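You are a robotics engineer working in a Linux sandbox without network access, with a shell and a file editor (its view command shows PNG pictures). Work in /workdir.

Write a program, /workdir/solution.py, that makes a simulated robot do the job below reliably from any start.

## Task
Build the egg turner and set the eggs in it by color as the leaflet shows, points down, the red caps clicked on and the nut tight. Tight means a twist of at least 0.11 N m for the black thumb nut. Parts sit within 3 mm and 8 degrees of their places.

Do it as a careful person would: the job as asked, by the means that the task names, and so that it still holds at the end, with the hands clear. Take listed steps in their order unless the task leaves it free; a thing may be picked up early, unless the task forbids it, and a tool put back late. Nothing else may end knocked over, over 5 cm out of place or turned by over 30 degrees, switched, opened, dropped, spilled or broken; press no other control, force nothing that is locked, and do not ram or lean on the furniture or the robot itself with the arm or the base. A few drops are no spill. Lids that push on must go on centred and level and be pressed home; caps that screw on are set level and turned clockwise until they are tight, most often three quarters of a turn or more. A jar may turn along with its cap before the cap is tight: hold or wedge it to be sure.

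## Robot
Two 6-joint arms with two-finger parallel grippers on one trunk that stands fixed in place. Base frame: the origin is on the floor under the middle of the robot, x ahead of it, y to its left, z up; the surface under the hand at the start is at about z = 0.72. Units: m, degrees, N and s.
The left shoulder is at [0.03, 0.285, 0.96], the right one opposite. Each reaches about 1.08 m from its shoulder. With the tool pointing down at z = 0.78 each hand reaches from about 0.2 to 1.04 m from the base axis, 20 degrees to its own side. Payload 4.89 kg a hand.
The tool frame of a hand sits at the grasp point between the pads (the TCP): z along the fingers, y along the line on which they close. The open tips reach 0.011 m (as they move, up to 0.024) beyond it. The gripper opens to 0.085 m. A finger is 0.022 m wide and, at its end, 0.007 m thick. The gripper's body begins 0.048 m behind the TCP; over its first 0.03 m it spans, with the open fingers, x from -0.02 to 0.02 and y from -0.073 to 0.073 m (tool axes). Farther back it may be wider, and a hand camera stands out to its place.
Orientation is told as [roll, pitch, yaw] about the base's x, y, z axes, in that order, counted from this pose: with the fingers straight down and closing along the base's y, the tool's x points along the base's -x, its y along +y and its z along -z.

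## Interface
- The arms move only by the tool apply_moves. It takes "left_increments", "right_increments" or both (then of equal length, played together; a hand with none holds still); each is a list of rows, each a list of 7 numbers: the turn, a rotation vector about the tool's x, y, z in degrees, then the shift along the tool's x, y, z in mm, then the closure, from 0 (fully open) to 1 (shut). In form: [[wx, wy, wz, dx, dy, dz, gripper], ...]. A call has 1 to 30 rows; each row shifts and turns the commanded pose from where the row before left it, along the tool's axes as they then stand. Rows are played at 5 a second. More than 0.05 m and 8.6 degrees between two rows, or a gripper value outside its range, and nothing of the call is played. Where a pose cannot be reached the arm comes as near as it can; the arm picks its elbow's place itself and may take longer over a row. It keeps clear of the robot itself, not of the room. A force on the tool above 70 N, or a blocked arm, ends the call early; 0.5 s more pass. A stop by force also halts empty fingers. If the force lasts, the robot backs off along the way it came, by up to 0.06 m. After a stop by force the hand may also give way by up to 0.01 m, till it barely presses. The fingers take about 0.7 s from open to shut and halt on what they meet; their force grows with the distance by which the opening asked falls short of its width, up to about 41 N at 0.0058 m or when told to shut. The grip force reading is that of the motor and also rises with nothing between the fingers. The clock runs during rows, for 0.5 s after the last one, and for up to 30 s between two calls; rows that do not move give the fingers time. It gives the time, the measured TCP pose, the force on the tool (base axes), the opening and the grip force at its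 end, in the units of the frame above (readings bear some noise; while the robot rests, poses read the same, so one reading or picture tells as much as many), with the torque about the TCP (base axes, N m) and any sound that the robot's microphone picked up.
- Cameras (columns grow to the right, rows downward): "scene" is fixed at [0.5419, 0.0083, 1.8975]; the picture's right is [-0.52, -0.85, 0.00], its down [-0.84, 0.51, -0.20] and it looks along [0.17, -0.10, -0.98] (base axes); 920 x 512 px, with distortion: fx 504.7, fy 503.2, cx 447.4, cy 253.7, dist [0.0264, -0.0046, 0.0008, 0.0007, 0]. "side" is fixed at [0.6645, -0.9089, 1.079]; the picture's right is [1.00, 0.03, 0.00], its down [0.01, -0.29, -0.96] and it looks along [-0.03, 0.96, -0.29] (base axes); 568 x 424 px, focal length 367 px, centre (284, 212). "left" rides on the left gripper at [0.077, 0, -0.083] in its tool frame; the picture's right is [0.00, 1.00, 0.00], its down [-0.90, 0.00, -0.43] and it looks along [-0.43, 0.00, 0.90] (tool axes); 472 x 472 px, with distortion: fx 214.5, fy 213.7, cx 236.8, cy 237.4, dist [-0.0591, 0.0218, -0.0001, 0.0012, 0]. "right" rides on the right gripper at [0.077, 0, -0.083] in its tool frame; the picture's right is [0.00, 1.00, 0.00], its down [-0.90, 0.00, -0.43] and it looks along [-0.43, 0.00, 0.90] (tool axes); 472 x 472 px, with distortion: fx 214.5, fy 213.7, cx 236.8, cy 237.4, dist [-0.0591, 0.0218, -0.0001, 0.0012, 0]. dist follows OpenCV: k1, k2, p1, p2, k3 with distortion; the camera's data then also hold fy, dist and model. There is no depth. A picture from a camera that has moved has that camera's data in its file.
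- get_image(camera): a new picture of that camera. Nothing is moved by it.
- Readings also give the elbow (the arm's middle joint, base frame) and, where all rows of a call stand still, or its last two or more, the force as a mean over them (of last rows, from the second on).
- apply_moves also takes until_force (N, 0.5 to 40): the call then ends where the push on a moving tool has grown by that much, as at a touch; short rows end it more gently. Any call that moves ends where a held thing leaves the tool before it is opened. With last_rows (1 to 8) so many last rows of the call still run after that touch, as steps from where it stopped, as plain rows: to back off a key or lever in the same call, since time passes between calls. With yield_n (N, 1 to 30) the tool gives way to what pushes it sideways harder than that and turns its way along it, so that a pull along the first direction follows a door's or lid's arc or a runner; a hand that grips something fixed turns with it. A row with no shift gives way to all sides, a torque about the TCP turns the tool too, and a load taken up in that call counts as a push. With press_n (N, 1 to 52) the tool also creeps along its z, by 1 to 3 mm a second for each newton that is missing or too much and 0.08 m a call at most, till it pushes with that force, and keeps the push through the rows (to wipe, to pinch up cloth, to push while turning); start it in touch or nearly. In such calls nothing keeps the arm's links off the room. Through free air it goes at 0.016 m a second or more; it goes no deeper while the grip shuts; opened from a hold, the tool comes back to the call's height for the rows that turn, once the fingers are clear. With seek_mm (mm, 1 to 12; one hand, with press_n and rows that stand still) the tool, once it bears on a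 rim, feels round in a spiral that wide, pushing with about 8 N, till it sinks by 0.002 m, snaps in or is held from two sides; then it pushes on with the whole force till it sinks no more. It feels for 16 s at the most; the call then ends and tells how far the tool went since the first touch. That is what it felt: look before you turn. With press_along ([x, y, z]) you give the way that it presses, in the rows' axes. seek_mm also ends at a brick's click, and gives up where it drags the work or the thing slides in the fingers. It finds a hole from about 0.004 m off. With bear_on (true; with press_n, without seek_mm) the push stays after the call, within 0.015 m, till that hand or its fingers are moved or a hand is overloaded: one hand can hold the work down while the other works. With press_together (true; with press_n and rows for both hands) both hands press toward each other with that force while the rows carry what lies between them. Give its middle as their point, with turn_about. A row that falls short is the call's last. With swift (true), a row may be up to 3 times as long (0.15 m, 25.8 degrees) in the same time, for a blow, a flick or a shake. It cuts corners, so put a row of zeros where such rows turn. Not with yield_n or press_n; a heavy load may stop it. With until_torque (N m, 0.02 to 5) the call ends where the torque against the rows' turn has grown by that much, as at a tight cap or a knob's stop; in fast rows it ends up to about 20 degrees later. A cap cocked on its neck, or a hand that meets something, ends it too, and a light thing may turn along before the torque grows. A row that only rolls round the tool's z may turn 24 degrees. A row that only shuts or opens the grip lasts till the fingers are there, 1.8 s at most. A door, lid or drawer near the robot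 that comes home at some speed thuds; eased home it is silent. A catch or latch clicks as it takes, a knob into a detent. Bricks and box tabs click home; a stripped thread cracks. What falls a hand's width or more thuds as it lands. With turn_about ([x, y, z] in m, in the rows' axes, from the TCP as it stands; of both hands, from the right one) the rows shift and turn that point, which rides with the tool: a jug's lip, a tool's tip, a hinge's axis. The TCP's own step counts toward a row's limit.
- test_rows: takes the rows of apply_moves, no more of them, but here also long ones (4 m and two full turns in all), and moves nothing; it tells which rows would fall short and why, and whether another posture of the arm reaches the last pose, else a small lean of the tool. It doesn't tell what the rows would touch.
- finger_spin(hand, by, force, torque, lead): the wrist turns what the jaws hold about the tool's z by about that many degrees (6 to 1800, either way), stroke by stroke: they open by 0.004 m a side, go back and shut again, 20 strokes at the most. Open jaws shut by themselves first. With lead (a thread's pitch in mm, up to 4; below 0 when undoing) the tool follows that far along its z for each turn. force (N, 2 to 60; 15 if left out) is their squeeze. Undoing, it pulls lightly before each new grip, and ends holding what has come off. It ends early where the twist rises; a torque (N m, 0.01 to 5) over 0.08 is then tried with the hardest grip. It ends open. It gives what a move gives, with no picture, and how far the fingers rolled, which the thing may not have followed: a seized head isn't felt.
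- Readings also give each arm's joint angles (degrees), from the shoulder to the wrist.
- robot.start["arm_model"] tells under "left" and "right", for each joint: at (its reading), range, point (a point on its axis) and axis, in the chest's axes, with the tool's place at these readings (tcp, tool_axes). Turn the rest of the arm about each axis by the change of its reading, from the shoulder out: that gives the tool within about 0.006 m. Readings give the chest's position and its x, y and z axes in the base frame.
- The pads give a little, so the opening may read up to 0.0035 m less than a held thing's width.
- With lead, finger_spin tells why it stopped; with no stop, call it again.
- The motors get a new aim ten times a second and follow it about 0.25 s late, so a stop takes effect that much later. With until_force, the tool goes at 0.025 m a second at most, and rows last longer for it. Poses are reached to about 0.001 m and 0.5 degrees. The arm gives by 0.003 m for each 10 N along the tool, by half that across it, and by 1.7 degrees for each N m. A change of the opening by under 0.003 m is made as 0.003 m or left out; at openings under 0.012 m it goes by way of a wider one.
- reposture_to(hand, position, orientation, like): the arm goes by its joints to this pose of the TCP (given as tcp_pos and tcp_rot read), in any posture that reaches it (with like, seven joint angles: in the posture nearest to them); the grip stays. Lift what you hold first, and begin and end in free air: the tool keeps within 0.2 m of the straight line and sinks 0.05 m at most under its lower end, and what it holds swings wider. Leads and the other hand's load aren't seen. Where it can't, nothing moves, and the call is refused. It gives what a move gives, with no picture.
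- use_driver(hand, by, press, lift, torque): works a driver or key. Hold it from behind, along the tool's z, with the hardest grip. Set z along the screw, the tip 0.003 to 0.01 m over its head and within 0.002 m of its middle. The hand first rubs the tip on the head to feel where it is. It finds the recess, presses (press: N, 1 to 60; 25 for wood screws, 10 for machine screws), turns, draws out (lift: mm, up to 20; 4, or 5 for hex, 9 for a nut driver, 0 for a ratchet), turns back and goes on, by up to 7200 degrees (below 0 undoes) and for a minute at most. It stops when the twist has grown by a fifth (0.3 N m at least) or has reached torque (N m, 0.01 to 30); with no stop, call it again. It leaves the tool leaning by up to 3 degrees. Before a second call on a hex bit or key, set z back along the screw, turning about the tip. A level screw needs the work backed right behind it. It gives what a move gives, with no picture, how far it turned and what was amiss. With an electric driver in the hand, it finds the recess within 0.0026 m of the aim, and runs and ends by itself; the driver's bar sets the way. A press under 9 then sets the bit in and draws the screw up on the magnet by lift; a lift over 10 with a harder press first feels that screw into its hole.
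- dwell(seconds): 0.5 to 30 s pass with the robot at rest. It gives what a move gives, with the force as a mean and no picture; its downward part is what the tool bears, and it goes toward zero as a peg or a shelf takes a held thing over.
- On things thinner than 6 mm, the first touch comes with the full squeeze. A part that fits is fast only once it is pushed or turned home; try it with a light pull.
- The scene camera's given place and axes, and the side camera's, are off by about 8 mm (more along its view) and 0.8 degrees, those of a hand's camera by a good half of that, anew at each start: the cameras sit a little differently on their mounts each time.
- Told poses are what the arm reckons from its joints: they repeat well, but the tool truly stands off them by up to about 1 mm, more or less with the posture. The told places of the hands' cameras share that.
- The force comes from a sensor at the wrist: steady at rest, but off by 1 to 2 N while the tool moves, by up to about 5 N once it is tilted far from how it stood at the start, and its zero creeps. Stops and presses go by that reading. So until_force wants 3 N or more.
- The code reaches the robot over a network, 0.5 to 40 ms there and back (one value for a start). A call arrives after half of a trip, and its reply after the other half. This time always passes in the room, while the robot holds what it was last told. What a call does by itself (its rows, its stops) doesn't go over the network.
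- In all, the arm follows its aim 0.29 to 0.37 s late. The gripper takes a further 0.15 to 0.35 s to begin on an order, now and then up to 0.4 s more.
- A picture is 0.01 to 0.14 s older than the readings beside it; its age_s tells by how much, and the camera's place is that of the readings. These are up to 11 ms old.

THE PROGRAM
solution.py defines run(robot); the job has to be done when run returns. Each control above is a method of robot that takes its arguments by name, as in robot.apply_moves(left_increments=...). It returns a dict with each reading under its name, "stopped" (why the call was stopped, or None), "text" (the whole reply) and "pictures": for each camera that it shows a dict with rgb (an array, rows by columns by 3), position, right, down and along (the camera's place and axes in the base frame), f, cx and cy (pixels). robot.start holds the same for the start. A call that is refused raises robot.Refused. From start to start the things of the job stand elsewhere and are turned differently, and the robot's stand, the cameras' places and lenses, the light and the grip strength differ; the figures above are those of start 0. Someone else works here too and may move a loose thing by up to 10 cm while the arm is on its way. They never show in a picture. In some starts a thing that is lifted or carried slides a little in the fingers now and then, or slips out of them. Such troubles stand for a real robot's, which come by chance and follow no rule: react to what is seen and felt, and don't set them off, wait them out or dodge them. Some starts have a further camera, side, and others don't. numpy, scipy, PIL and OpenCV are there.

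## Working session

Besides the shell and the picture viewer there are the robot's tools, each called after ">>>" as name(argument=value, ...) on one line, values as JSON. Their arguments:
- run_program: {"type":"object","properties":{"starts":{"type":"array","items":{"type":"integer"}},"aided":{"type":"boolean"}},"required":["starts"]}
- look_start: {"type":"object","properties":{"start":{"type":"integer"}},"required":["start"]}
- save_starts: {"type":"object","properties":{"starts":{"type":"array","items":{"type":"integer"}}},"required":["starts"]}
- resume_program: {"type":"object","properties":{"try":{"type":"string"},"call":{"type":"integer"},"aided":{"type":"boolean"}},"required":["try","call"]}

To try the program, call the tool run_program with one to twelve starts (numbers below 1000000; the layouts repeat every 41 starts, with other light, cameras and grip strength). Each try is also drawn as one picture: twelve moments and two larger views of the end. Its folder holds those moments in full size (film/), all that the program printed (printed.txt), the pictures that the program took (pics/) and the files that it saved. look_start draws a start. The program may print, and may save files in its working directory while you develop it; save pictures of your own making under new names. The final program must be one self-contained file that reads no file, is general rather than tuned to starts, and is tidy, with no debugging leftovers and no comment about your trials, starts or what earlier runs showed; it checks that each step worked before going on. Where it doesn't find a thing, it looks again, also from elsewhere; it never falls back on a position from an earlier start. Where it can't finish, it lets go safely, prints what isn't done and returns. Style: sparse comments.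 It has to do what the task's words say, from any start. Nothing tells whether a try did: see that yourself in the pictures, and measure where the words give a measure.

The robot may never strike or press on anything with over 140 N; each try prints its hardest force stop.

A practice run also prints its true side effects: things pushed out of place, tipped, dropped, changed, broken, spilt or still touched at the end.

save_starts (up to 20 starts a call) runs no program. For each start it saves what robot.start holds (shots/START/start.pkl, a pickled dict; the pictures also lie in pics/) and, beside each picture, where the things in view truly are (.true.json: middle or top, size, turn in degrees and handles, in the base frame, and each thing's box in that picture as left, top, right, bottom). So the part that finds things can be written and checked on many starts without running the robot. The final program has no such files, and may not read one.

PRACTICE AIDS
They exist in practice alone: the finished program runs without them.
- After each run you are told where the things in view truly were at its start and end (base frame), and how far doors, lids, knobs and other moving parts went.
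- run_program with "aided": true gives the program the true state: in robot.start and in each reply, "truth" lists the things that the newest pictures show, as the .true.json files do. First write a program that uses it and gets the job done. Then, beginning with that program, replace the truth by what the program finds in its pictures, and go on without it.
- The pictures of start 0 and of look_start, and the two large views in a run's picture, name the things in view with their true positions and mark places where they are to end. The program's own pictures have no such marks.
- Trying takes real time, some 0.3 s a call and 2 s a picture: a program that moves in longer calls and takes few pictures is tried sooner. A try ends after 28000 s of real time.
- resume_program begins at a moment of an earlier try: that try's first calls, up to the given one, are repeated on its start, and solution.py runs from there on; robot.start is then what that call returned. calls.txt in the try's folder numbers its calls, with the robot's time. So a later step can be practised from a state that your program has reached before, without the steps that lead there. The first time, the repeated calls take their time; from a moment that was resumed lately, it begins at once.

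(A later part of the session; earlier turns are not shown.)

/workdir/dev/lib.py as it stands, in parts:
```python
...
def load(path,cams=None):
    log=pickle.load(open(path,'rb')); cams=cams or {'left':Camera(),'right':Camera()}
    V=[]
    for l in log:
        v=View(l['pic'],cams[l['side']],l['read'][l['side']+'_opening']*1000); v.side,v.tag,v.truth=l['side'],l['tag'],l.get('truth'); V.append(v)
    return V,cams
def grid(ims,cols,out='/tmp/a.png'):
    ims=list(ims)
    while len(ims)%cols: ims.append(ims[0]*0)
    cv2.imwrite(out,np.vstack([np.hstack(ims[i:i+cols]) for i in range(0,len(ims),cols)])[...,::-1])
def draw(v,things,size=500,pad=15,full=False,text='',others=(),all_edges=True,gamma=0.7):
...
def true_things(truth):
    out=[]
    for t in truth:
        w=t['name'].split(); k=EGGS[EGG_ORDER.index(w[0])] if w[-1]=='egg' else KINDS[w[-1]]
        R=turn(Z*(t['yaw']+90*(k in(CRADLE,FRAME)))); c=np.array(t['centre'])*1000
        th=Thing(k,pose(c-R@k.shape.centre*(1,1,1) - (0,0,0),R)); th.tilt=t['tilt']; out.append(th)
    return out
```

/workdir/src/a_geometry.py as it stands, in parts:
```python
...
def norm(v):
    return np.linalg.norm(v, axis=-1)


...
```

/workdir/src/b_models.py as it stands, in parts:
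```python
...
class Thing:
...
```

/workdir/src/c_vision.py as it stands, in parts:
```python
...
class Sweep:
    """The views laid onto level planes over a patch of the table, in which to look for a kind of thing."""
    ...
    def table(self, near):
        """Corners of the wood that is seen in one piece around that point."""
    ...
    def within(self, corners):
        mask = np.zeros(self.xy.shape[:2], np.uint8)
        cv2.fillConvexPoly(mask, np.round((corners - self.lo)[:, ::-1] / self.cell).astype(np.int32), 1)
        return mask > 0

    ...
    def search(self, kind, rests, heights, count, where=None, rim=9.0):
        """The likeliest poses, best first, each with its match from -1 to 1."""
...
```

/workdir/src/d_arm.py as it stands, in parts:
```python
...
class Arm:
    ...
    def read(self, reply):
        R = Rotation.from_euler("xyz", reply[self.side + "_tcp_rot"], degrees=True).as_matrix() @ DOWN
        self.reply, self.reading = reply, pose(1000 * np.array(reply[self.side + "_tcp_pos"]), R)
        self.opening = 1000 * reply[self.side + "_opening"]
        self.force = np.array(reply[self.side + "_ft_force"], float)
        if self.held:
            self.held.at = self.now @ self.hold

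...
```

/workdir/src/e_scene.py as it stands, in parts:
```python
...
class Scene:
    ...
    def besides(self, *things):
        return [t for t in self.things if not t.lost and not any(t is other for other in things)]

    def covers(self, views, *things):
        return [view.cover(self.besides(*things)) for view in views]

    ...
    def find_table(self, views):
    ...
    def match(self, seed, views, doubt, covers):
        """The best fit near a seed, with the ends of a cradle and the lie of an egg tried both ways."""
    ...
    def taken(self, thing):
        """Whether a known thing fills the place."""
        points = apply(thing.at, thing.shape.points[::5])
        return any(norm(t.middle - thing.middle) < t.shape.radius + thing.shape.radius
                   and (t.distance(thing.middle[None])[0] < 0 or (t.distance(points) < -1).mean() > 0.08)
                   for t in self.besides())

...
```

```bash
cd /workdir; cat src/d_arm.py src/e_scene.py src/f_plan.py
```

```text
# ---------------------------------------------------------------- arms

DOWN = np.diag([-1.0, 1.0, -1.0])
UPPER_ARM, FOREARM, WRIST_OFFSET, WRIST_LINK, HAND = 425.0, 392.0, 134.0, 100.0, 242.0


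def hand_pose(p, yaw=0.0, pitch=0.0):
    """Pitch leans the hand about its closing axis; above zero the camera's side goes down."""
    return pose(p, turn(Z * yaw) @ turn(Y * -pitch) @ DOWN)


class Arm:
    """Every move is counted from the measured pose, so asking for a pose again takes out what was missed."""

    def __init__(self, robot, side):
        self.robot, self.side = robot, side
        self.sign = 1 if side == "left" else -1
        base = robot.start["arm_model"][side]["point"][0]
        self.shoulder = 1000 * (np.array(base) + robot.start["chest position"])
        self.camera, self.bias, self.closure = Camera(), np.zeros(6), 0.0
        self.held, self.hold = None, None
        self.read(robot.start)

    def read(self, reply):
        R = Rotation.from_euler("xyz", reply[self.side + "_tcp_rot"], degrees=True).as_matrix() @ DOWN
        self.reply, self.reading = reply, pose(1000 * np.array(reply[self.side + "_tcp_pos"]), R)
        self.opening = 1000 * reply[self.side + "_opening"]
        self.force = np.array(reply[self.side + "_ft_force"], float)
        if self.held:
            self.held.at = self.now @ self.hold

    @property
    def now(self):
        return moved(self.reading, self.bias)

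    def look(self):
        """Takes a picture; its camera's place also trims the readings of the tool's pose."""
        view = View(self.robot.get_image(camera=self.side)["pictures"][self.side], self.camera, self.opening)
        self.bias = np.r_[view.tool[:3, 3] - self.reading[:3, 3], turn_of(view.tool[:3, :3] @ self.reading[:3, :3].T)]
        self.read(self.reply)
        return view

    def solve(self, T):
        """Inverse kinematics: the reach left over, the wrist's roll, the arm's azimuth and its joints' places."""
        z = T[:3, 2]
        wrist = T[:3, 3] - HAND * z - self.shoulder
        azimuth = np.arctan2(wrist[1], wrist[0]) + self.sign * np.arcsin(WRIST_OFFSET / max(norm(wrist[:2]), 150))
        out, across = np.array([[np.cos(azimuth), np.sin(azimuth), 0], [-np.sin(azimuth), np.cos(azimuth), 0]])
        link = unit(np.cross(z, across))
        end = wrist - WRIST_LINK * link
        span = np.hypot(end @ out, end[2])
        roll = -np.degrees(np.arctan2(link @ T[:3, 1], -link @ T[:3, 0]))
        slack = min(UPPER_ARM + FOREARM - span, span - 220, 300 * (0.85 - abs(z @ across)))
        lift = np.arctan2(end[2], end @ out) + np.arccos(
            np.clip((span ** 2 + UPPER_ARM ** 2 - FOREARM ** 2) / (2 * span * UPPER_ARM), -1, 1))
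        elbow = UPPER_ARM * (np.cos(lift) * out + np.sin(lift) * Z)
        joints = self.shoulder + np.array([wrist, end, end + self.sign * WRIST_OFFSET * across, elbow])
        return slack, roll, np.degrees(azimuth), joints

    def reaches(self, T, slack=2.0):
        left, roll = self.solve(T)[:2]
        return left >= slack and abs(roll) <= 171

    def within_reach(self, T, slack=3.0):
        for _ in range(4):
            left = self.solve(T)[0]
            if left >= slack - 0.3 or norm(T[:2, 3] - self.shoulder[:2]) < 600:
                break
            T = shifted(T, unit((self.shoulder - T[:3, 3]) * (1, 1, 0)) * (slack - left))
        return T

    def coordinates(self, T):
        """Place, lean and yaw of a pose, the yaw counted the way the wrist can turn."""
        lean = swing(-Z, T[:3, 2])
        yaw = yaw_of(turn(-lean) @ T[:3, :3] @ DOWN)
        _, roll, azimuth, _ = self.solve(T)
        return np.r_[T[:3, 3], lean[:2], azimuth + roll + wrap(yaw - azimuth - roll)]

    def between(self, A, B, step=45.0, spin=8.0):
        a, b = self.coordinates(A), self.coordinates(B)
        count = int(np.ceil(max(norm((b - a)[:3]) / step, (norm((b - a)[3:5]) + abs((b - a)[5])) / spin, 1e-6)))
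        along = [a + (b - a) * k / count for k in range(1, count)]
        return [self.within_reach(pose(c[:3], turn([c[3], c[4], 0]) @ turn(Z * c[5]) @ DOWN), 0.5)
                for c in along] + [B]

    def rows(self, poses):
        out, last = [], self.now
        for T in poses:
            step = inv(last) @ T
            w = turn_of(step[:3, :3])
            pure_roll = norm(w[:2]) < 1e-6 and norm(step[:3, 3]) < 1e-6
            parts = int(np.ceil(max(norm(step[:3, 3]) / 49.5, norm(w) / (23.5 if pure_roll else 8.5), 1e-6)))
            for k in range(parts):
                shift = turn(w * k / parts).T @ step[:3, 3] / parts
                out.append([*np.round(np.r_[w / parts, shift], 5).tolist(), self.closure])
            last = T
        return out

    def play(self, poses, partner=None, **options):
        """Moves through the poses; partner is the other arm with its poses. Gives why it stopped, if it did."""
        plans = {arm: arm.rows(path) for arm, path in [(self, poses)] + ([partner] if partner else [])}
        count = max(map(len, plans.values()))
        for start in range(0, count, 30):
            batch = {arm.side + "_increments": (rows + [[0] * 6 + [arm.closure]] * count)[start:min(count, start + 30)]
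                     for arm, rows in plans.items()}
            reply = self.robot.apply_moves(**batch, **options)
            for arm in plans:
                arm.read(reply)
            if reply["stopped"]:
                break
        return reply["stopped"]

    def go(self, T, step=45.0, **options):
        return self.play(self.between(self.now, T, step), **options)

    def shape_jaws(self, opening):
        self.closure = float(np.clip(1 - opening / OPEN, 0, 1))

    def jaws(self, opening):
        self.shape_jaws(opening)
        self.play([self.now])


# ---------------------------------------------------------------- what is on the table

# Per kind: how many there are, the heights at which it is looked for, and the least score of a true match.
LOOKS = {BOARD: (1, (6, 20), 0.3), CRADLE: (3, (6, 40), 0.26), BAR: (1, (6,), 0.4), MOTOR: (1, (20, 40), 0.35),
         CAP: (3, (10,), 0.42), **{kind: (2, (20, 40), 0.45) for kind in EGGS}, NUT: (1, (10,), 0.45)}
HALF_TURN = flat(0, 0, 0, 180)
UPSIDE_DOWN = pose(R=turn(X * 180))


def pin_shows(at, views, covers):
    """How clearly a steel pin stands at the +x end of a cradle in that pose."""
    P = apply(at, [(LINK_X, 0, z) for z in np.linspace(50, PIN_TOP - 1, 8)])
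    total = count = 0
    for view, cover in zip(views, covers):
        seen, uv = view.shows(P, cover)
        across = np.cross(at[:3, 2], unit(P[0] - view.eye))
        across = unit(across + 0.1 * at[:3, 1] * np.sign(across @ at[:3, 1])) * 6.5
        own, left, right = (sample(view.tints, view.project(P + s * across)) * (1, 1, 0.4) for s in (0, 1, -1))
        steel = 1 - np.maximum(sample(view.colour("yellow"), uv), sample(view.colour("wood"), uv) * 0.7)
        weight = seen / norm(P - view.eye) ** 2
        total, count = total + weight @ (steel * np.minimum(norm(own - left), norm(own - right))), count + weight.sum()
    return total / count if count else None


def pin_first(at, views, covers):
    """Turns a cradle's pose round if its pin shows at the other end."""
    here, there = (pin_shows(T, views, covers) for T in (at, at @ HALF_TURN))
    return at @ HALF_TURN if (0.15 if there is None else there) > (0.15 if here is None else here) else at


def point_evidence(egg, views, prior, covers):
    """Fits an egg both ways round. Gives the fit as it lay, the other one, and how much better the first is."""
    turned = Thing(egg.kind, egg.at @ UPSIDE_DOWN)
    fits = [Fit(e, views, prior, 2.5, covers=covers) for e in (egg, turned)]
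    return fits[0], fits[1], fits[1].cost - fits[0].cost


class Scene:
    def __init__(self):
        self.things, self.table = [], np.zeros((0, 2), np.float32)
        self.frame = self.leaflet = None

    def of(self, kind):
        return [t for t in self.things if t.kind is kind]

    def besides(self, *things):
        return [t for t in self.things if not t.lost and not any(t is other for other in things)]

    def covers(self, views, *things):
        return [view.cover(self.besides(*things)) for view in views]

    def on_table(self, p, margin=0.0):
        return cv2.pointPolygonTest(self.table, (float(p[0]), float(p[1])), True) >= margin

    def find_frame(self, views):
        sweep = Sweep(views, [], (300, -600), (1300, 900), 8.0)
        seeds = [Thing(FRAME, t.at @ flip) for t, _ in sweep.search(FRAME, FRAME.rests, (3, 20, 40), 3, rim=24)
                 for flip in (np.eye(4), HALF_TURN)]
        best = max((Fit(seed, views, FLAT, 16) for seed in seeds), key=lambda f: f.score, default=None)
        if best and best.score > 0.42:
            self.frame = best.thing
            self.things.append(self.frame)
        return self.frame

    def find_table(self, views):
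        sweep = Sweep(views, self.besides(), (200, -900), (1400, 1100), 6.0)
        corners = np.vstack([self.table, sweep.table(self.frame.middle), self.frame.middle[:2]]).astype(np.float32)
        self.table = cv2.convexHull(corners)[:, 0]
        if not self.leaflet:
            seeds = sweep.search(LEAFLET, LEAFLET.rests, (6,), 5, sweep.within(self.table), rim=18)
            best = max((Fit(t, views, FLAT, 25, self.things) for t, _ in seeds), key=lambda f: f.score, default=None)
            if best and best.score > 0.3:
                self.leaflet = best.thing
                self.things.append(self.leaflet)

    def match(self, seed, views, doubt, covers):
        """The best fit near a seed, with the ends of a cradle and the lie of an egg tried both ways."""
        if seed.kind in EGGS:
            first = Fit(seed, views, stiffness((30, 30, 12, 3, 3, 3)), doubt + 4, covers=covers)
            if first.score < 0.12:
                return first
            axes = [first.at[:3, 2]] + [turn(Z * yaw) @ unit((1, 0, 0.3)) for yaw in (0, 60, 120, 180, 240, 300)] + [Z]
            fit = max((Fit(Thing(seed.kind, pose(first.at[:3, 3], turn(swing(Z, axis)))), views, LOOSE, 7, covers=covers)
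                       for axis in axes), key=lambda f: f.score)
            egg = fit.thing if fit.at[2, 2] > 0 else Thing(seed.kind, fit.at @ UPSIDE_DOWN)
            fit, other, evidence = point_evidence(egg, views, LOOSE, covers)
            best = fit if evidence > 0 or egg.lean < 20 else other
            best.evidence = evidence
            return best
        fit = Fit(seed, views, FLAT, doubt, covers=covers)
        if seed.kind is CRADLE:
            fit.thing.at = pin_first(fit.at, views, covers)
        return fit

    def missing(self):
        return [kind for kind, (count, _, _) in LOOKS.items() if len([t for t in self.of(kind) if not t.lost]) < count]

    def gather(self, views, around=None, reach=160.0):
        """Looks for whatever is missing, all over the table or around one place."""
        lo, hi = self.table.min(0) - 20, self.table.max(0) + 20
        if around is not None:
            lo, hi = around[:2] - reach - 100, around[:2] + reach + 100
        sweep = Sweep(views, self.besides(), lo, hi)
        where = sweep.within(self.table)
        for kind in self.missing():
            count, heights, least = LOOKS[kind]
            for rests in filter(None, (kind.rests[:1], [] if kind in EGGS else kind.rests[1:])):
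                known = self.besides()
                wanted = count - sum(t.kind is kind for t in known)
                if not wanted:
                    break
                covers = self.covers(views)
                seeds = [(t, value) for t, value in sweep.search(kind, rests, heights, wanted + 4, where)
                         if value > 0.25 and not self.taken(t)]
                fits = [(self.match(t, views, 6, covers), value) for t, value in seeds]
                for fit, _ in sorted(fits, key=lambda pair: -pair[0].score * pair[1]):
                    if wanted and fit.score >= least and fit.seen > 0.5 and not self.taken(fit.thing):
                        self.add(fit.thing)
                        wanted -= 1

    def taken(self, thing):
        """Whether a known thing fills the place."""
        points = apply(thing.at, thing.shape.points[::5])
        return any(norm(t.middle - thing.middle) < t.shape.radius + thing.shape.radius
                   and (t.distance(thing.middle[None])[0] < 0 or (t.distance(points) < -1).mean() > 0.08)
                   for t in self.besides())

    def add(self, thing):
        lost = [t for t in self.of(thing.kind) if t.lost]
        if lost:
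            old = min(lost, key=lambda t: norm(t.middle - thing.middle))
            old.at, old.lost, old.seat = thing.at, False, None
        else:
            self.things.append(thing)

    def refit_frame(self, view):
        """Trims the frame's place, and that of all that sits in it, to a close view."""
        fit = Fit(self.frame, [view], stiffness((1, 1, 0.15, 0.02, 0.02, 0.2)), 3.0, self.besides())
        if fit.score > 0.3:
            self.frame.at = fit.at
            for thing in self.things:
                if thing.seat is not None:
                    thing.at = fit.at @ thing.seat
        return fit


# ---------------------------------------------------------------- planning

BULK = Shape([Box((-17, 17), (-17, 17), (-34, 4), MOUNT), Box((-64, -36), (-16, 16), (-122, -84)),
              Tube(42, (-140, -120)), Tube(48, (-200, -170))], step=8.0).points


@functools.lru_cache(None)
def hand_points(opening):
    """Points on the pads' edges and on the rest of the hand."""
    h, d = opening / 2, finger_drop(opening)
    pads = Shape([Box((-11, 11), (s * h, s * (h + 7.5)), (d - 26.5, d + 11)) for s in (1, -1)], step=4.0).points
    corners = np.array(list(itertools.product((-11, 11), (-h - 7.5, -h, h, h + 7.5), (d + 11,))))
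    rest = gripper_shape(opening).points
    return np.vstack([pads, corners]), np.vstack([rest[rest[:, 2] < d - 5.9][::2], BULK])


def gap_to(P, things, most):
    """The least distance from the points to the things, if under most."""
    lo, hi = P.min(0), P.max(0)
    for thing in things:
        middle = thing.middle
        if norm(middle - np.clip(middle, lo, hi)) < thing.shape.radius + most:
            local = apply(inv(thing.at), P)
            near = ((local > thing.shape.lo - most) & (local < thing.shape.hi + most)).all(1)
            if near.any():
                most = min(most, thing.shape.distance(local[near]).min())
    return most


def hand_gap(arm, T, opening, things, most=12.0, load=None):
    """How near the hand, its wrist and its load come to the things and the table."""
    pads, rest = (apply(T, P) for P in hand_points(round(opening)))
    joints = arm.solve(T)[3][:3]
    gap = min(most, rest[:, 2].min() - TABLE, pads[:, 2].min() - TABLE + most, joints[:, 2].min() - TABLE - 70)
    gap = gap_to(joints, things, gap + 70) - 70
    return gap_to(np.vstack([pads, rest] + ([] if load is None else [apply(T, load)])), things, gap)


def raised(T, by):
    return shifted(T, Z * by)


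def load_of(thing, hold):
    points = thing.shape.points
    return apply(hold, points[::max(1, len(points) // 250)])


class Pinch:
    """A way to take a thing: the middle of the grip and the closing direction (None: any across its axis) in the
    thing's axes, its width, how far the tips should pass the middle, and the height on it that they stay above."""

    def __init__(self, middle, across, width, bite, floor, cost=0.0):
        self.middle, self.across, self.width = np.array(middle, float), across, width
        self.bite, self.floor, self.cost = bite, floor, cost


PINCHES = {CRADLE: [Pinch((0, 0, 4), Y, 14, 3, 1.2)],
           BAR: [Pinch((0, 0, 15), Y, 6, 7, 8.5)] + [Pinch((x, 0, 4), Y, 14, 3, 1.2, cost=6) for x in (-66, 66)],
           MOTOR: [Pinch((0, 0, 40), Y, 30, 14, 22), Pinch((0, 0, 40), X, 40, 14, 22)],
           CAP: [Pinch((0, 0, 8), None, 16, 5, 2.5)], NUT: [Pinch((0, 0, 7), None, 26, 5, 2.2)],
           **{kind: [Pinch((0, 0, 0), None, 43, 9, -28)] for kind in EGGS}}


def closing_directions(thing, pinch):
    R = thing.at[:3, :3]
    if pinch.across is not None:
        ways = [R @ pinch.across]
    elif thing.lean < 20 or thing.lean > 160:
        ways = [unit(np.cross(turn(Z * yaw) @ X, R[:, 2])) for yaw in range(0, 180, 15)]
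    else:
        level = unit(np.cross(Z, R[:, 2]))
        ways = [turn(R[:, 2] * roll) @ level for roll in ((0, 15, -15, 30, -30) if thing.shape.round else (0,))]
    return [s * way for way in ways if abs(way[2]) < 0.52 for s in (1, -1)]


def grasps(thing):
    """Tool poses in which the jaws can close on the thing, each with its pinch and a cost."""
    pitches = (0, 4, -4, 8, -8, 13, -13, 19, -19, 26, -26) if thing.lean < 20 else range(-60, 43, 6)
    for pinch in PINCHES[thing.kind]:
        middle, tip = apply(thing.at, pinch.middle), finger_drop(pinch.width) + 11
        corners = np.array(list(itertools.product((-11, 11), (-pinch.width / 2 - 7.5, pinch.width / 2 + 7.5), (tip,))))
        for y, pitch in itertools.product(closing_directions(thing, pinch), pitches):
            z = turn(y * -pitch) @ unit(y * y[2] - Z)
            R = np.array([np.cross(y, z), y, z]).T
            back = tip - pinch.bite
            for up, floor in ((Z, TABLE + 1.2), (thing.at[:3, 2], thing.at[:3, 2] @ thing.at[:3, 3] + pinch.floor)):
                if z @ up < -0.2:
                    back = max(back, (floor - ((middle + corners @ R.T) @ up).min()) / -(z @ up))
            if back < tip + (-5 if thing.shape.round else 4.5):
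                yield pose(middle - back * z, R), pinch, pinch.cost + angle(z, -Z) / 6


class Goal:
    """Where a thing is to go: poses to choose from, and the heights over them of the last look and of first touch."""

    def __init__(self, poses, hover, entry, steepest=70.0, seats=None):
        self.poses, self.hover, self.entry, self.steepest, self.seats = poses, hover, entry, steepest, seats


class Plan:
    def __init__(self, cost, arm, thing, pinch, grasp, opening):
        self.cost, self.arm, self.thing, self.pinch, self.grasp, self.opening = cost, arm, thing, pinch, grasp, opening


def reach_cost(arm, T, lift=30.0):
    """None if the arm can't come down on T from above, else a cost that grows near the end of its reach."""
    (slack, roll, _, _), above = arm.solve(T), arm.solve(raised(T, lift))[0]
    if min(slack, above) < 1.5 or abs(roll) > 168:
        return None
    return max(0.0, 14 - min(slack, above)) / 3 + max(0.0, abs(roll) - 100) / 50


def column_gap(arm, T, opening, things, most, height):
    gap = most
    for h in np.arange(0, height, 12.0):
        gap = hand_gap(arm, raised(T, h), opening, things, gap)
        if gap < 0:
            break
    return gap


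def best_place(arm, thing, hold, goal, width, things, roll=0.0, limit=np.inf):
    """The cheapest of the goal's poses for a thing held in that way: its cost, its index and the opening to let go."""
    options, best = [], (limit, None, None)
    for index, at in enumerate(goal.poses):
        T = at @ inv(hold)
        lean = angle(T[:3, 2], -Z)
        cost = reach_cost(arm, T, goal.entry + 5) if lean <= goal.steepest and abs(T[2, 1]) < 0.52 else None
        if cost is not None:
            options.append((cost + lean / 6 + abs(arm.solve(T)[1] - roll) / 70, index, T))
    for cost, index, T in sorted(options, key=lambda option: option[0]):
        if cost >= best[0]:
            break
        for extra, spare in ((0.0, 12), (1.0, 7)):
            gap = column_gap(arm, T, width + spare, things, 4.0, 50)
            if gap > 0.8 and cost + extra + (4 - gap) < best[0]:
                best = cost + extra + (4 - gap), index, width + spare
            if gap > 3:
                break
    return best


def best_plan(arms, candidates, goal, scene, limit=60.0):
    """The cheapest way for one of the arms to bring one of the things to the goal. Arms maps each to a cost."""
    options, best = [], None
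    for thing in candidates:
        for (T, pinch, cost), arm in itertools.product(grasps(thing), arms):
            reach = reach_cost(arm, T)
            if reach is not None:
                roll = arm.solve(T)[1]
                cost += reach + arms[arm] + abs(roll - arm.solve(arm.now)[1]) / 70 + norm(T[:3, 3] - arm.now[:3, 3]) / 400
                lean = angle((inv(thing.at) @ T)[:3, 2], -Z)
                if lean <= goal.steepest + 1:
                    options.append((cost + lean / 6, cost, arm, thing, pinch, T, roll))
    hopeless = set()
    for least, cost, arm, thing, pinch, T, roll in sorted(options, key=lambda option: option[0]):
        hold = inv(T) @ thing.at
        key = (arm, pinch, *np.round(hold[:3, 2 if thing.kind.period == 0 else slice(3)] * 40).ravel())
        if least >= limit:
            break
        if key in hopeless:
            continue
        others = scene.besides(thing)
        for extra, spare in ((0.0, 16), (1.5, 9)):
            gap = column_gap(arm, T, pinch.width + spare, others, 7.0, 85)
            total = cost + extra + 0.8 * (7 - gap)
            if gap > 1.2 and hand_gap(arm, T, pinch.width + spare, [thing], 2.0) > 1.0 and total + least - cost < limit:
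                place, index, _ = best_place(arm, thing, hold, goal, pinch.width, others, roll, limit - total)
                if index is not None:
                    best, limit = Plan(total + place, arm, thing, pinch, T, pinch.width + spare), total + place
                elif best is None:
                    hopeless.add(key)
            if gap > 6:
                break
    return best


def route(arm, goal, things):
    """Poses from where the hand is to the goal: up, across as low as is clear of the things, and down."""
    start = arm.now
    opening = max(arm.opening, OPEN * (1 - arm.closure))
    load = load_of(arm.held, arm.hold) if arm.held else None
    ends = min(hand_gap(arm, T, opening, things, 18.0, load) for T in (start, goal))
    best = (-np.inf, None)
    for rise, pull in sorted(itertools.product(range(0, 300, 25), (0, 90, 180)), key=lambda o: o[0] + o[1]):
        z = max(start[2, 3], goal[2, 3]) + rise
        first = start if rise == 0 and start[2, 3] > z - 40 else arm.within_reach(raised(start, z - start[2, 3]))
        last = goal if rise == 0 and goal[2, 3] > z - 150 else arm.within_reach(raised(goal, z - goal[2, 3]))
        fine, path = [], []
        for step, out in ((14.0, fine), (45.0, path)):
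            across = arm.between(first, last, step, step / 5.5)
            bow = pull * np.sin(np.pi * np.arange(1, len(across) + 1) / len(across))
            out += [shifted(T, -X * b) for T, b in zip(across, bow)]
        gap = 18.0
        for T in fine + (arm.between(last, goal, 14.0) if last is not goal else []):
            gap = hand_gap(arm, T, opening, things, gap, load)
            if gap <= best[0]:
                break
        if gap > best[0]:
            up = arm.between(start, first) + [first] if first is not start else []
            down = [last] + arm.between(last, goal) if last is not goal else []
            best = gap, up + path + down
            if gap > min(16.0, ends - 0.5) and (gap > 8 or rise >= 50):
                break
    return best[1]
```

```bash
cd /workdir; cat dev/lib.py dev/v2.py dev/v4.py dev/v7.py dev/ex3.py dev/ex4.py dev/mont.py dev/show.py
```

```text
import pickle,sys,glob,time,json,os
for f in sorted(glob.glob('/workdir/src/*.py')): exec(compile(open(f).read(),f,'exec'))
np.set_printoptions(precision=2,suppress=True,linewidth=200)
def load(path,cams=None):
    log=pickle.load(open(path,'rb')); cams=cams or {'left':Camera(),'right':Camera()}
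    V=[]
    for l in log:
        v=View(l['pic'],cams[l['side']],l['read'][l['side']+'_opening']*1000); v.side,v.tag,v.truth=l['side'],l['tag'],l.get('truth'); V.append(v)
    return V,cams
def grid(ims,cols,out='/tmp/a.png'):
    ims=list(ims)
    while len(ims)%cols: ims.append(ims[0]*0)
    cv2.imwrite(out,np.vstack([np.hstack(ims[i:i+cols]) for i in range(0,len(ims),cols)])[...,::-1])
def draw(v,things,size=500,pad=15,full=False,text='',others=(),all_edges=True,gamma=0.7):
    pts=[]
    for t in things:
        P,M,o=t.shape.edges(apply(inv(t.at),v.eye)); ok,uv=v.shows(apply(t.at,P),v.cover([x for x in others if x is not t])); k=v.inside(uv,0)&(apply(inv(v.at)@t.at,P)[:,2]>10)&(o|all_edges); pts.append((uv[k],o[k],ok[k]))
    uv,o,ok=joined(pts) if pts else (np.zeros((0,2)),[],[])
    lo,hi=(np.zeros(2),v.size*1.) if full or not len(uv) else (np.maximum(uv.min(0)-pad,0),np.minimum(uv.max(0)+pad,471)); s=size/(hi-lo).max()
    im=cv2.warpAffine((255*(v.image/255.)**gamma).astype(np.uint8),np.array([[s,0,-lo[0]*s],[0,s,-lo[1]*s]]),(size,size),flags=cv2.INTER_CUBIC)
    for p,a,k in zip((uv-lo)*s,o,ok): cv2.circle(im,(int(p[0]*16),int(p[1]*16)),9 if full else 14,((0,255,0) if a else (255,0,255)) if k else (255,0,0),-1,cv2.LINE_AA,4)
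    cv2.putText(im,text,(4,14),0,0.5,(255,255,0),1); return im
PAL=dict(wood=(120,90,50),white=(255,255,255),blue=(120,220,255),navy=(0,0,255),red=(255,0,0),board=(90,0,60),black=(0,0,0),yellow=(255,255,0),brown=(135,40,-50))
def classes(v): return np.clip(sum(v.colour(k)[...,None]*np.array(c) for k,c in PAL.items()),0,255).astype(np.uint8)
KINDS={'cradle':CRADLE,'motor':MOTOR,'bar':BAR,'cap':CAP,'nut':NUT,'frame':FRAME,'board':BOARD}
def true_things(truth):
    out=[]
    for t in truth:
        w=t['name'].split(); k=EGGS[EGG_ORDER.index(w[0])] if w[-1]=='egg' else KINDS[w[-1]]
        R=turn(Z*(t['yaw']+90*(k in(CRADLE,FRAME)))); c=np.array(t['centre'])*1000
        th=Thing(k,pose(c-R@k.shape.centre*(1,1,1) - (0,0,0),R)); th.tilt=t['tilt']; out.append(th)
    return out
exec(open('/workdir/dev/lib.py').read())
ims=[]
for n in (9,14,17,24,25,39):
    V,c=load(f'runs/005_start{n}/log.pkl'); t=time.time()
    S=Sweep(V[:6],[],(300,-400),(1300,800),8.0)
    C=S.search(FRAME,FRAME.rests,[3,20,40],3,rim=24)
    fits=[Fit(Thing(FRAME,t_.at@flat(0,0,0,k)),V[:6],FLAT,16) for t_,s in C[:2] for k in(0,180)]; print([(round(yaw_of(f.at)),float(round(f.score,2))) for f in fits],time.time()-t)
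    f=max(fits,key=lambda f:f.score)
    fr={}
    for side in c:
        g=calibrate(c[side],[v for v in V if v.side==side],f.thing); fr[side]=g.at; print(side,g.at[:3,3],turn_of(g.at[:3,:3]),round(g.score,2),c[side].fix[:3,3],turn_of(c[side].fix[:3,:3]),time.time()-t)
    pickle.dump((c,fr),open(f'/tmp/cal{n}.pkl','wb'))
    ims+=[draw(V[i],[Thing(FRAME,fr[V[i].side])],size=450) for i in(7,10)]
grid(ims,4)
exec(open('/workdir/dev/lib.py').read())
ims=[]
for n in (9,14,17,24,25,39):
    c,fr=pickle.load(open(f'/tmp/cal{n}.pkl','rb')); V,_=load(f'runs/005_start{n}/log.pkl',c); t0=time.time()
    F=Thing(FRAME,fr['left']); things=[F]; W=V[:7]+[V[9]]
    S=Sweep(W,things,(250,-700),(1300,1000),8.0); hull=S.table(F.at[:3,3])
    C=S.search(LEAFLET,LEAFLET.rests,[2,60],3,S.within(hull),rim=24); fits=[Fit(t,W,FLAT,25,things) for t,s in C]; print(n,[(f.at[:2,3].round(),round(yaw_of(f.at)),float(round(f.score,2))) for (t,s),f in zip(C,fits)],round(time.time()-t0,1))
    things.append(max(fits,key=lambda f:f.score).thing)
    S=Sweep(W,things,hull.min(0)-20,hull.max(0)+20,3.0); where=S.within(hull); T=true_things(V[2].truth)
    for kind,hs,cnt in [(BOARD,[6,20],1),(CRADLE,[6,40],3),(BAR,[6],1),(MOTOR,[20,40],1),(CAP,[10],3),(NUT,[10],1)]+[(k,[20,40],2) for k in EGGS]:
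        C=S.search(kind,kind.rests[:1],hs,cnt+2,where); out=[]
        for t,s in C:
            egg=kind in EGGS
            f=Fit(t,W,LOOSE if egg else FLAT,10 if egg else 6,things); d=min([norm((x.middle-f.thing.middle)[:2+egg]) for x in T if x.kind is kind] or [-1])
            out.append(f'{s:.2f}/{f.score:.2f}/{f.sharp:.2f}/{f.seen:.1f}:{d:.0f}')
            if kind is BOARD and len(things)==2: things.append(f.thing)
        print('  ',kind.name,' '.join(out),round(time.time()-t0,1))
exec(open('/workdir/dev/lib.py').read())
for n in (9,14,17,24,25,39):
    c,fr=pickle.load(open(f'/tmp/cal{n}.pkl','rb')); V,_=load(f'runs/005_start{n}/log.pkl',c); t0=time.time()
    S=Scene(); S.frame=Thing(FRAME,fr['left']); S.things=[S.frame]; W=V[:7]+[V[9]]
    S.find_table(W); S.gather(W); T=true_things(V[2].truth); print(n,'missing',[k.name for k in S.missing()],round(time.time()-t0,1))
    o=[]
    for t in S.things[2:]:
        m=[x for x in T if x.kind is t.kind]
        if m:
            x=min(m,key=lambda x:norm(x.middle-t.middle)); d=norm(x.middle-t.middle)
            if t.kind in EGGS: o.append(f'{t.kind.name[:5]} {d:.1f} lean {t.lean:.0f}/{x.tilt}')
            elif t.kind.period: o.append(f'{t.kind.name[:5]} {d:.1f} {wrap(yaw_of(t.at)-yaw_of(x.at)):.0f}')
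            elif d>2.5: o.append(f'{t.kind.name[:5]} {d:.1f}')
    print('   ','; '.join(o)); pickle.dump([(t.kind.name,t.at) for t in S.things]+[S.table],open(f'/tmp/scene{n}.pkl','wb'))

import pickle, time
def run(robot):
    t0=time.time()
    L,R=Arm(robot,'left'),Arm(robot,'right')
    log=[]
    def shot(a,tag):
        r=robot.get_image(camera=a.side); log.append(dict(tag=tag,side=a.side,pic=r['pictures'][a.side],read={k:v for k,v in a.reply.items() if k not in('pictures','truth')},truth=r.get('truth')))
    for a in (L,R): log.append(dict(tag='start',side=a.side,pic=robot.start['pictures'][a.side],read={k:v for k,v in robot.start.items() if k not in('pictures','truth')},truth=robot.start.get('truth')))
    def both(A,B):
        st=L.play(L.between(L.aim,A)+[A],(R,R.between(R.aim,B)+[B])); print(st,L.now[:3,3]-A[:3,3],R.now[:3,3]-B[:3,3],L.reply['time_s'])
    for l,r in (((520,330,1080),(520,-200,1080)),((760,430,1060),(760,-230,1060))):
        both(hand_pose(l),hand_pose(r)); shot(L,'survey'); shot(R,'survey')
    # frame from the largest white region's near edge
    best=None
    fr=[t for l in log for t in (l['truth'] or []) if 'frame' in t['name']]
    if fr: c=np.array(fr[0]['centre'])*1000
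    else:
        v=View(log[0]['pic'],L); g=v.image.min(2); m=(g>0.75*np.percentile(g,98)*0.6)&(v.image[...,2]>0.62*v.image[...,0])&(v.image[...,2]<1.25*v.image[...,0])
        n,lab,st,ce=cv2.connectedComponentsWithStats(cv2.morphologyEx(m.astype(np.uint8),cv2.MORPH_OPEN,np.ones((5,5))))
        P=v.at_height(ce,735); k=min([i for i in range(1,n) if st[i,4]>1500 and -100<P[i,1]<450],key=lambda i:P[i,0]); c=P[k]
    print('frame',c)
    park={a:hand_pose((420,a.sign*680,1020),a.sign*30) for a in (L,R)}
    for a,b in ((L,R),(R,L)):
        T=a.within_reach(hand_pose((c[0]-10,c[1],915)),25)
        az=a.solve(T)[2]; yaw=np.degrees(np.arctan2(*(c-a.shoulder)[1::-1]))
        T=hand_pose(T[:3,3],yaw)
        st=a.play(a.between(a.aim,T)+[T],(b,b.between(b.aim,park[b]))); shot(a,'cal'); print(st,a.now[:3,3]-T[:3,3],a.reply['time_s'])
        for d in(70,-70):
            U=hand_pose(T[:3,3],yaw+d); st=a.play([U] if d>0 else [T,U]); a.play([U]); shot(a,'cal'); print(st,a.now[:3,3]-T[:3,3],a.reply[a.side+'_joint angles'],a.solve(U)[:3],a.reply['time_s'])
    pickle.dump(log,open('log.pkl','wb')); print('real',time.time()-t0)

import pickle, time
np.set_printoptions(precision=1,suppress=True,linewidth=200)
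def drop(w): return np.sqrt(57.5**2-(w/2-5.65)**2)-44
def run(robot):
    L,R=Arm(robot,'left'),Arm(robot,'right')
    log=[]
    def shot(a,tag):
        a.look.__func__
        r=robot.get_image(camera=a.side); v=View(r['pictures'][a.side],a); now=a.now
        ch=pose(v.tool[:3,3]-now[:3,3],v.tool[:3,:3]@now[:3,:3].T); a.bias,a.aim=a.biased(a.bias,ch),a.biased(a.aim,ch)
        log.append(dict(tag=tag,side=a.side,pic=r['pictures'][a.side],read={k:v for k,v in a.reply.items() if k not in('pictures','truth')},truth=r.get('truth')))
        pickle.dump(log,open('log.pkl','wb'))
    def say(a,t): print(t,a.now[:3,3],'F',a.force,'open %.1f'%a.opening,a.reply[a.side+'_finger_force'],a.reply['stopped'],a.reply.get('sound'),a.reply['time_s'])
    F={L:flat(790.1,-0.1,721),R:flat(790.9,-1.1,720)}
    def up(T,h): return shifted(T,Z*h)
    def hi(T,z=900): return pose((*T[:2,3],z),T[:3,:3])
    def travel(a,T,z=900): a.play(a.between(a.aim,hi(a.aim,max(z,a.aim[2,3])))+a.between(hi(a.aim,max(z,a.aim[2,3])),hi(T,z))+a.between(hi(T,z),T))
    def pick(a,G,w,tag,z=900,close=0):
        a.jaws(w); travel(a,up(G,70),z); shot(a,tag+' hover'); a.go(G,25); a.play([G]); a.jaws(close); a.play([G]); say(a,tag+' grip'); a.go(up(G,60),30); shot(a,tag+' held')
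    def release(a,w,tag):
        a.jaws(w); a.play([a.aim]); a.go(up(a.aim,60),30); shot(a,tag+' done')
    park={a:hand_pose((420,a.sign*680,1020),a.sign*30) for a in (L,R)}
    R.go(park[R])
    for (x,y,yaw),slot in zip(((742,210,-4),(818,305,4),(726,503,11)),(-35,35,105)):
        G=hand_pose((x,y,721+1.5+11+drop(14)),yaw); pick(L,G,32,'cradle')
        P=F[L]@pose((0,slot,19.5))@hand_pose((0,0,1.5+11+drop(14)))
        travel(L,up(P,20),860); shot(L,'cradle over'); L.go(up(P,20)); L.go(up(P,-4),5,until_force=6); say(L,'cradle set'); print(P[:3,3]); shot(L,'cradle set'); release(L,32,'cradle')
    L.jaws(22); G=hand_pose((922,406,721+9+11+drop(6)),13); pick(L,G,22,'bar')
    L.go(hi(L.aim,950)); L.go(hand_pose((700,500,950)))
    G=hand_pose((1020,-289,720+45),8+0-90+0); 
    for yaw in (8-90,8+90,8,188): print(yaw,R.solve(hand_pose((1020,-289,765),yaw))[:2])
    G=max((hand_pose((1020,-289,765),y) for y in (8-90,8+90)),key=lambda T:R.solve(T)[0]); pick(R,G,46,'motor')
    P=F[R]@pose((75,-105,6))@hand_pose((0,0,45),-90)
    travel(R,up(P,24),880); shot(R,'motor over'); R.go(up(P,24)); R.go(up(P,-3),5,until_force=6); say(R,'motor set'); print(P[:3,3]); shot(R,'motor set'); release(R,46,'motor')
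    travel(R,hand_pose((750,-420,950)),900)
    P=F[L]@pose((75,0,65))@hand_pose((0,0,9+11+drop(6)),90)
    travel(L,up(P,60),920); shot(L,'bar high'); L.go(up(P,25)); shot(L,'bar over'); L.go(up(P,25)); L.go(up(P,-3),5,until_force=6); say(L,'bar set'); print(P[:3,3]); print(L.reply['text']); shot(L,'bar set'); release(L,22,'bar')
    L.go(hand_pose((780,0,920))); shot(L,'after')
import sys
from PIL import Image, ImageDraw
import os
def mont(files,out,cols=3,scale=1.0):
    ims=[Image.open(f).convert('RGB') for f in files]
    w=int(max(i.width for i in ims)*scale);h=int(max(i.height for i in ims)*scale)
    rows=(len(ims)+cols-1)//cols
    M=Image.new('RGB',(w*cols,h*rows))
    for k,(i,f) in enumerate(zip(ims,files)):
        i=i.resize((int(i.width*scale),int(i.height*scale)),Image.LANCZOS)
        ImageDraw.Draw(i).text((3,3),os.path.basename(f),fill=(0,255,0))
        M.paste(i,((k%cols)*w,(k//cols)*h))
    M.save(out)
if __name__=='__main__':
    mont(sys.argv[4:],sys.argv[1],int(sys.argv[2]),float(sys.argv[3]))
import pickle,sys,numpy as np,cv2
def show(log,idx,out,cols=3,scale=1.3,gamma=0.7,crop=None):
    ims=[]
    for i in idx:
        im=log[i]['pic']['rgb']
        if crop: im=im[crop[1]:crop[3],crop[0]:crop[2]]
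        im=(255*(im/255.)**gamma).astype(np.uint8)
        im=cv2.resize(im,None,fx=scale,fy=scale,interpolation=cv2.INTER_CUBIC)
        cv2.putText(im,f"{i} {log[i]['tag']}",(4,16),0,0.6,(0,255,0),1); ims.append(im)
    while len(ims)%cols: ims.append(ims[0]*0)
    M=np.vstack([np.hstack(ims[i:i+cols]) for i in range(0,len(ims),cols)])
    cv2.imwrite(out,M[...,::-1])
if __name__=='__main__':
    log=pickle.load(open(sys.argv[1],'rb'))
    show(log,eval(sys.argv[2]),'/tmp/a.png',int(sys.argv[3]),float(sys.argv[4]),crop=eval(sys.argv[5]) if len(sys.argv)>5 else None)
```

View /workdir/start0/pics/000_scene.png

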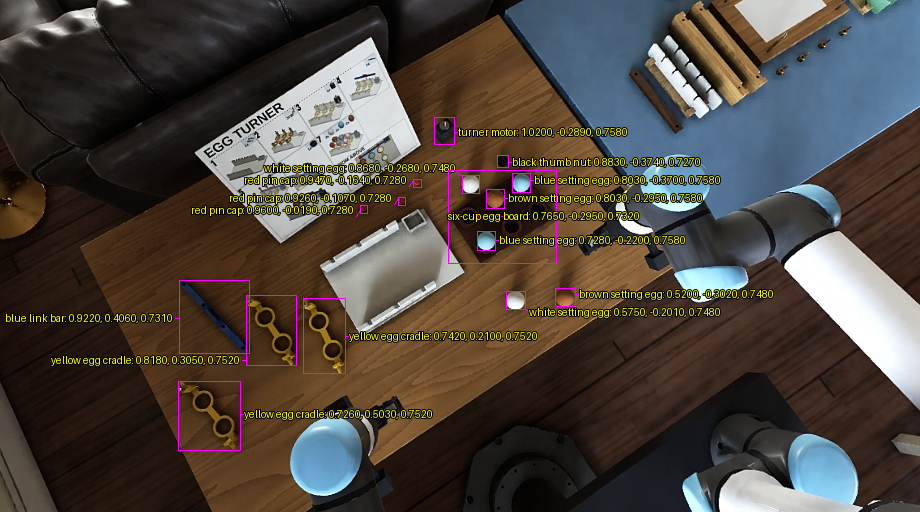

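```bash
cd /workdir; ls /tmp/*.pkl; cat > dev/v8.py <<'EOF'
exec(open('/workdir/dev/lib.py').read())
for n in (9,14):
    c,fr=pickle.load(open(f'/tmp/cal{n}.pkl','rb')); V,_=load(f'runs/005_start{n}/log.pkl',c); t0=time.time()
    S=Scene(); S.frame=Thing(FRAME,fr['left']); S.things=[S.frame]; W=V[:7]+[V[9]]
    S.find_table(W); T=true_things(V[2].truth)
    S.things+= [t for t in T if t.kind is BOARD]
    lo, hi = S.table.min(0) - 20, S.table.max(0) + 20
    sw=Sweep(W,S.besides(),lo,hi); where=sw.within(S.table); covers=S.covers(W)
    for kind in EGGS:
        for t,s in sw.search(kind,kind.rests[:1],(20,40),5,where):
            x=min([x for x in T if x.kind is kind],key=lambda x:norm((x.middle-t.middle)[:2]))
            t1=time.time(); f=Fit(t,W,LOOSE,10,covers=covers); t2=time.time(); m=S.match(t,W,6,covers); t3=time.time()
            print(kind.name,'%.2f'%s,'d',(x.middle-t.middle),'taken',S.taken(t),'| plain %.2f %.1f'%(f.score,norm(x.middle-f.thing.middle)),'| match %.2f %.1f'%(m.score,norm(x.middle-m.thing.middle)),S.taken(m.thing),'lean %.0f/%d'%(m.thing.lean,x.tilt),'t %.2f %.2f'%(t2-t1,t3-t2))
EOF
python3 dev/v8.py
```

```text
/tmp/cal14.pkl
/tmp/cal17.pkl
/tmp/cal24.pkl
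/tmp/cal25.pkl
/tmp/cal39.pkl
/tmp/cal9.pkl
/tmp/col.pkl
/tmp/scene14.pkl
/tmp/scene17.pkl
/tmp/scene24.pkl
/tmp/scene25.pkl
/tmp/scene39.pkl
/tmp/scene9.pkl
white egg 0.46 d [2.   0.   9.51] taken True | plain 0.90 0.5 | match 0.90 0.5 False lean 1/0 t 0.13 1.45
white egg 0.45 d [1.   3.   9.51] taken True | plain 0.89 0.6 | match 0.89 0.6 False lean 1/0 t 0.15 1.33
white egg 0.42 d [ 220.   -810.      9.51] taken False | plain 0.26 842.4 | match 0.35 862.1 False lean 62/0 t 0.13 1.44
white egg 0.42 d [ 157.   -804.      9.51] taken False | plain 0.02 821.7 | match 0.02 819.1 False lean 0/0 t 0.14 0.09
white egg 0.39 d [-266.   -408.      9.51] taken False | plain 0.28 502.9 | match 0.67 507.2 False lean 70/0 t 0.14 1.26
blue egg 0.57 d [ 3.   -3.    9.51] taken True | plain 0.89 0.8 | match 0.89 0.8 False lean 3/0 t 0.12 1.28
blue egg 0.56 d [ 2.   -4.    9.51] taken True | plain 0.92 0.8 | match 0.92 0.8 False lean 2/0 t 0.13 1.73
blue egg 0.28 d [-214.   -358.      9.51] taken True | plain 0.09 416.2 | match 0.05 416.2 True lean 1/0 t 0.18 0.15
blue egg 0.24 d [-13.    56.     9.51] taken False | plain 0.09 60.8 | match 0.07 61.8 True lean 0/0 t 0.22 0.12
blue egg 0.22 d [-214.   -184.      9.51] taken False | plain 0.07 284.6 | match 0.04 288.2 False lean 0/0 t 0.21 0.15
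brown egg 0.48 d [ 0.   -3.    9.51] taken True | plain 0.94 0.4 | match 0.94 0.4 False lean 1/0 t 0.15 1.29
brown egg 0.43 d [ 2.    0.   -0.49] taken False | plain 0.70 2.4 | match 0.71 2.8 False lean 5/0 t 0.14 1.24
brown egg 0.32 d [  44.   -156.     -0.49] taken False | plain 0.12 161.2 | match 0.19 167.6 False lean 69/0 t 0.17 1.52
brown egg 0.27 d [-130.    -63.     -0.49] taken False | plain 0.21 144.1 | match 0.21 157.0 False lean 134/0 t 0.16 1.40
brown egg 0.27 d [  -1.   -147.     -0.49] taken False | plain 0.07 151.1 | match 0.07 152.5 False lean 0/0 t 0.14 0.11
white egg 0.54 d [7.   3.   5.51] taken False | plain 0.77 0.7 | match 0.77 0.7 False lean 42/39 t 0.17 1.53
white egg 0.49 d [ 258.   -817.      9.51] taken False | plain 0.30 870.3 | match 0.32 878.3 False lean 75/0 t 0.13 1.16
white egg 0.46 d [ 0.   -4.    9.51] taken True | plain 0.79 1.2 | match 0.79 1.2 False lean 2/0 t 0.12 1.30
white egg 0.43 d [-168.   -226.      9.51] taken False | plain 0.11 283.9 | match 0.46 299.1 True lean 104/0 t 0.14 1.30
white egg 0.42 d [ 195.   -811.      9.51] taken False | plain 0.02 833.7 | match 0.02 830.6 False lean 0/0 t 0.12 0.08
blue egg 0.75 d [ 1.   -2.   -0.49] taken False | plain 0.91 0.5 | match 0.91 0.5 False lean 1/0 t 0.12 1.20
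blue egg 0.72 d [ 2.   -1.   -0.49] taken False | plain 0.95 1.7 | match 0.95 1.6 False lean 3/0 t 0.13 1.38
blue egg 0.36 d [452.   230.    -0.49] taken False | plain 0.17 508.2 | match 0.21 510.1 False lean 71/0 t 0.15 1.15
blue egg 0.27 d [-302.   -206.     -0.49] taken True | plain 0.05 368.6 | match 0.03 368.9 False lean 0/0 t 0.18 0.11
blue egg 0.23 d [-299.    -38.     -0.49] taken True | plain 0.03 304.9 | match 0.02 308.3 True lean 0/0 t 0.16 0.12
brown egg 0.43 d [6.   2.   9.51] taken True | plain 0.76 0.8 | match 0.77 0.8 False lean 4/0 t 0.13 1.31
brown egg 0.42 d [ 3.   -1.    9.51] taken True | plain 0.88 1.2 | match 0.88 1.2 False lean 1/0 t 0.17 1.11
brown egg 0.30 d [-249.   -148.      9.51] taken False | plain 0.17 286.2 | match 0.16 289.1 False lean 4/0 t 0.12 1.08
brown egg 0.28 d [-159.    170.      9.51] taken False | plain 0.14 238.5 | match 0.16 232.8 False lean 93/0 t 0.14 1.05
brown egg 0.28 d [-291.   -127.      9.51] taken False | plain 0.10 322.9 | match 0.09 322.6 False lean 0/0 t 0.10 0.10
```

```bash
cd /workdir; cat > dev/v9.py <<'EOF'
exec(open('/workdir/dev/lib.py').read())
n=9
c,fr=pickle.load(open(f'/tmp/cal{n}.pkl','rb')); V,_=load(f'runs/005_start{n}/log.pkl',c); t0=time.time()
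S=Scene(); S.frame=Thing(FRAME,fr['left']); S.things=[S.frame]; W=V[:7]+[V[9]]
S.find_table(W); T=true_things(V[2].truth)
S.things+= [t for t in T if t.kind is BOARD]
lo, hi = S.table.min(0) - 20, S.table.max(0) + 20
sw=Sweep(W,S.besides(),lo,hi); where=sw.within(S.table); covers=S.covers(W)
print(S.table.tolist())
ms=[S.match(t,W,6,covers).thing for t,s in sw.search(EGGS[0],EGGS[0].rests[:1],(20,40),5,where)]
for m in ms: print(m.middle)
grid([draw(v,ms,size=400,full=True) for v in W],4)
EOF
python3 dev/v9.py
```

```text
[[1238.0, -456.0], [1232.0, 666.0], [1214.0, 684.0], [992.0, 696.0], [464.0, 696.0], [446.0, 678.0], [440.0, 606.0], [440.0, -144.0], [446.0, -480.0], [464.0, -498.0], [1214.0, -498.0], [1232.0, -480.0], [1238.0, -462.0]]
[ 686.32 -206.1   758.35]
[ 736.59 -112.84  758.22]
[514.49 719.49 724.8 ]
[579.23 690.94 748.97]
[1027.47  301.53  735.48]
```

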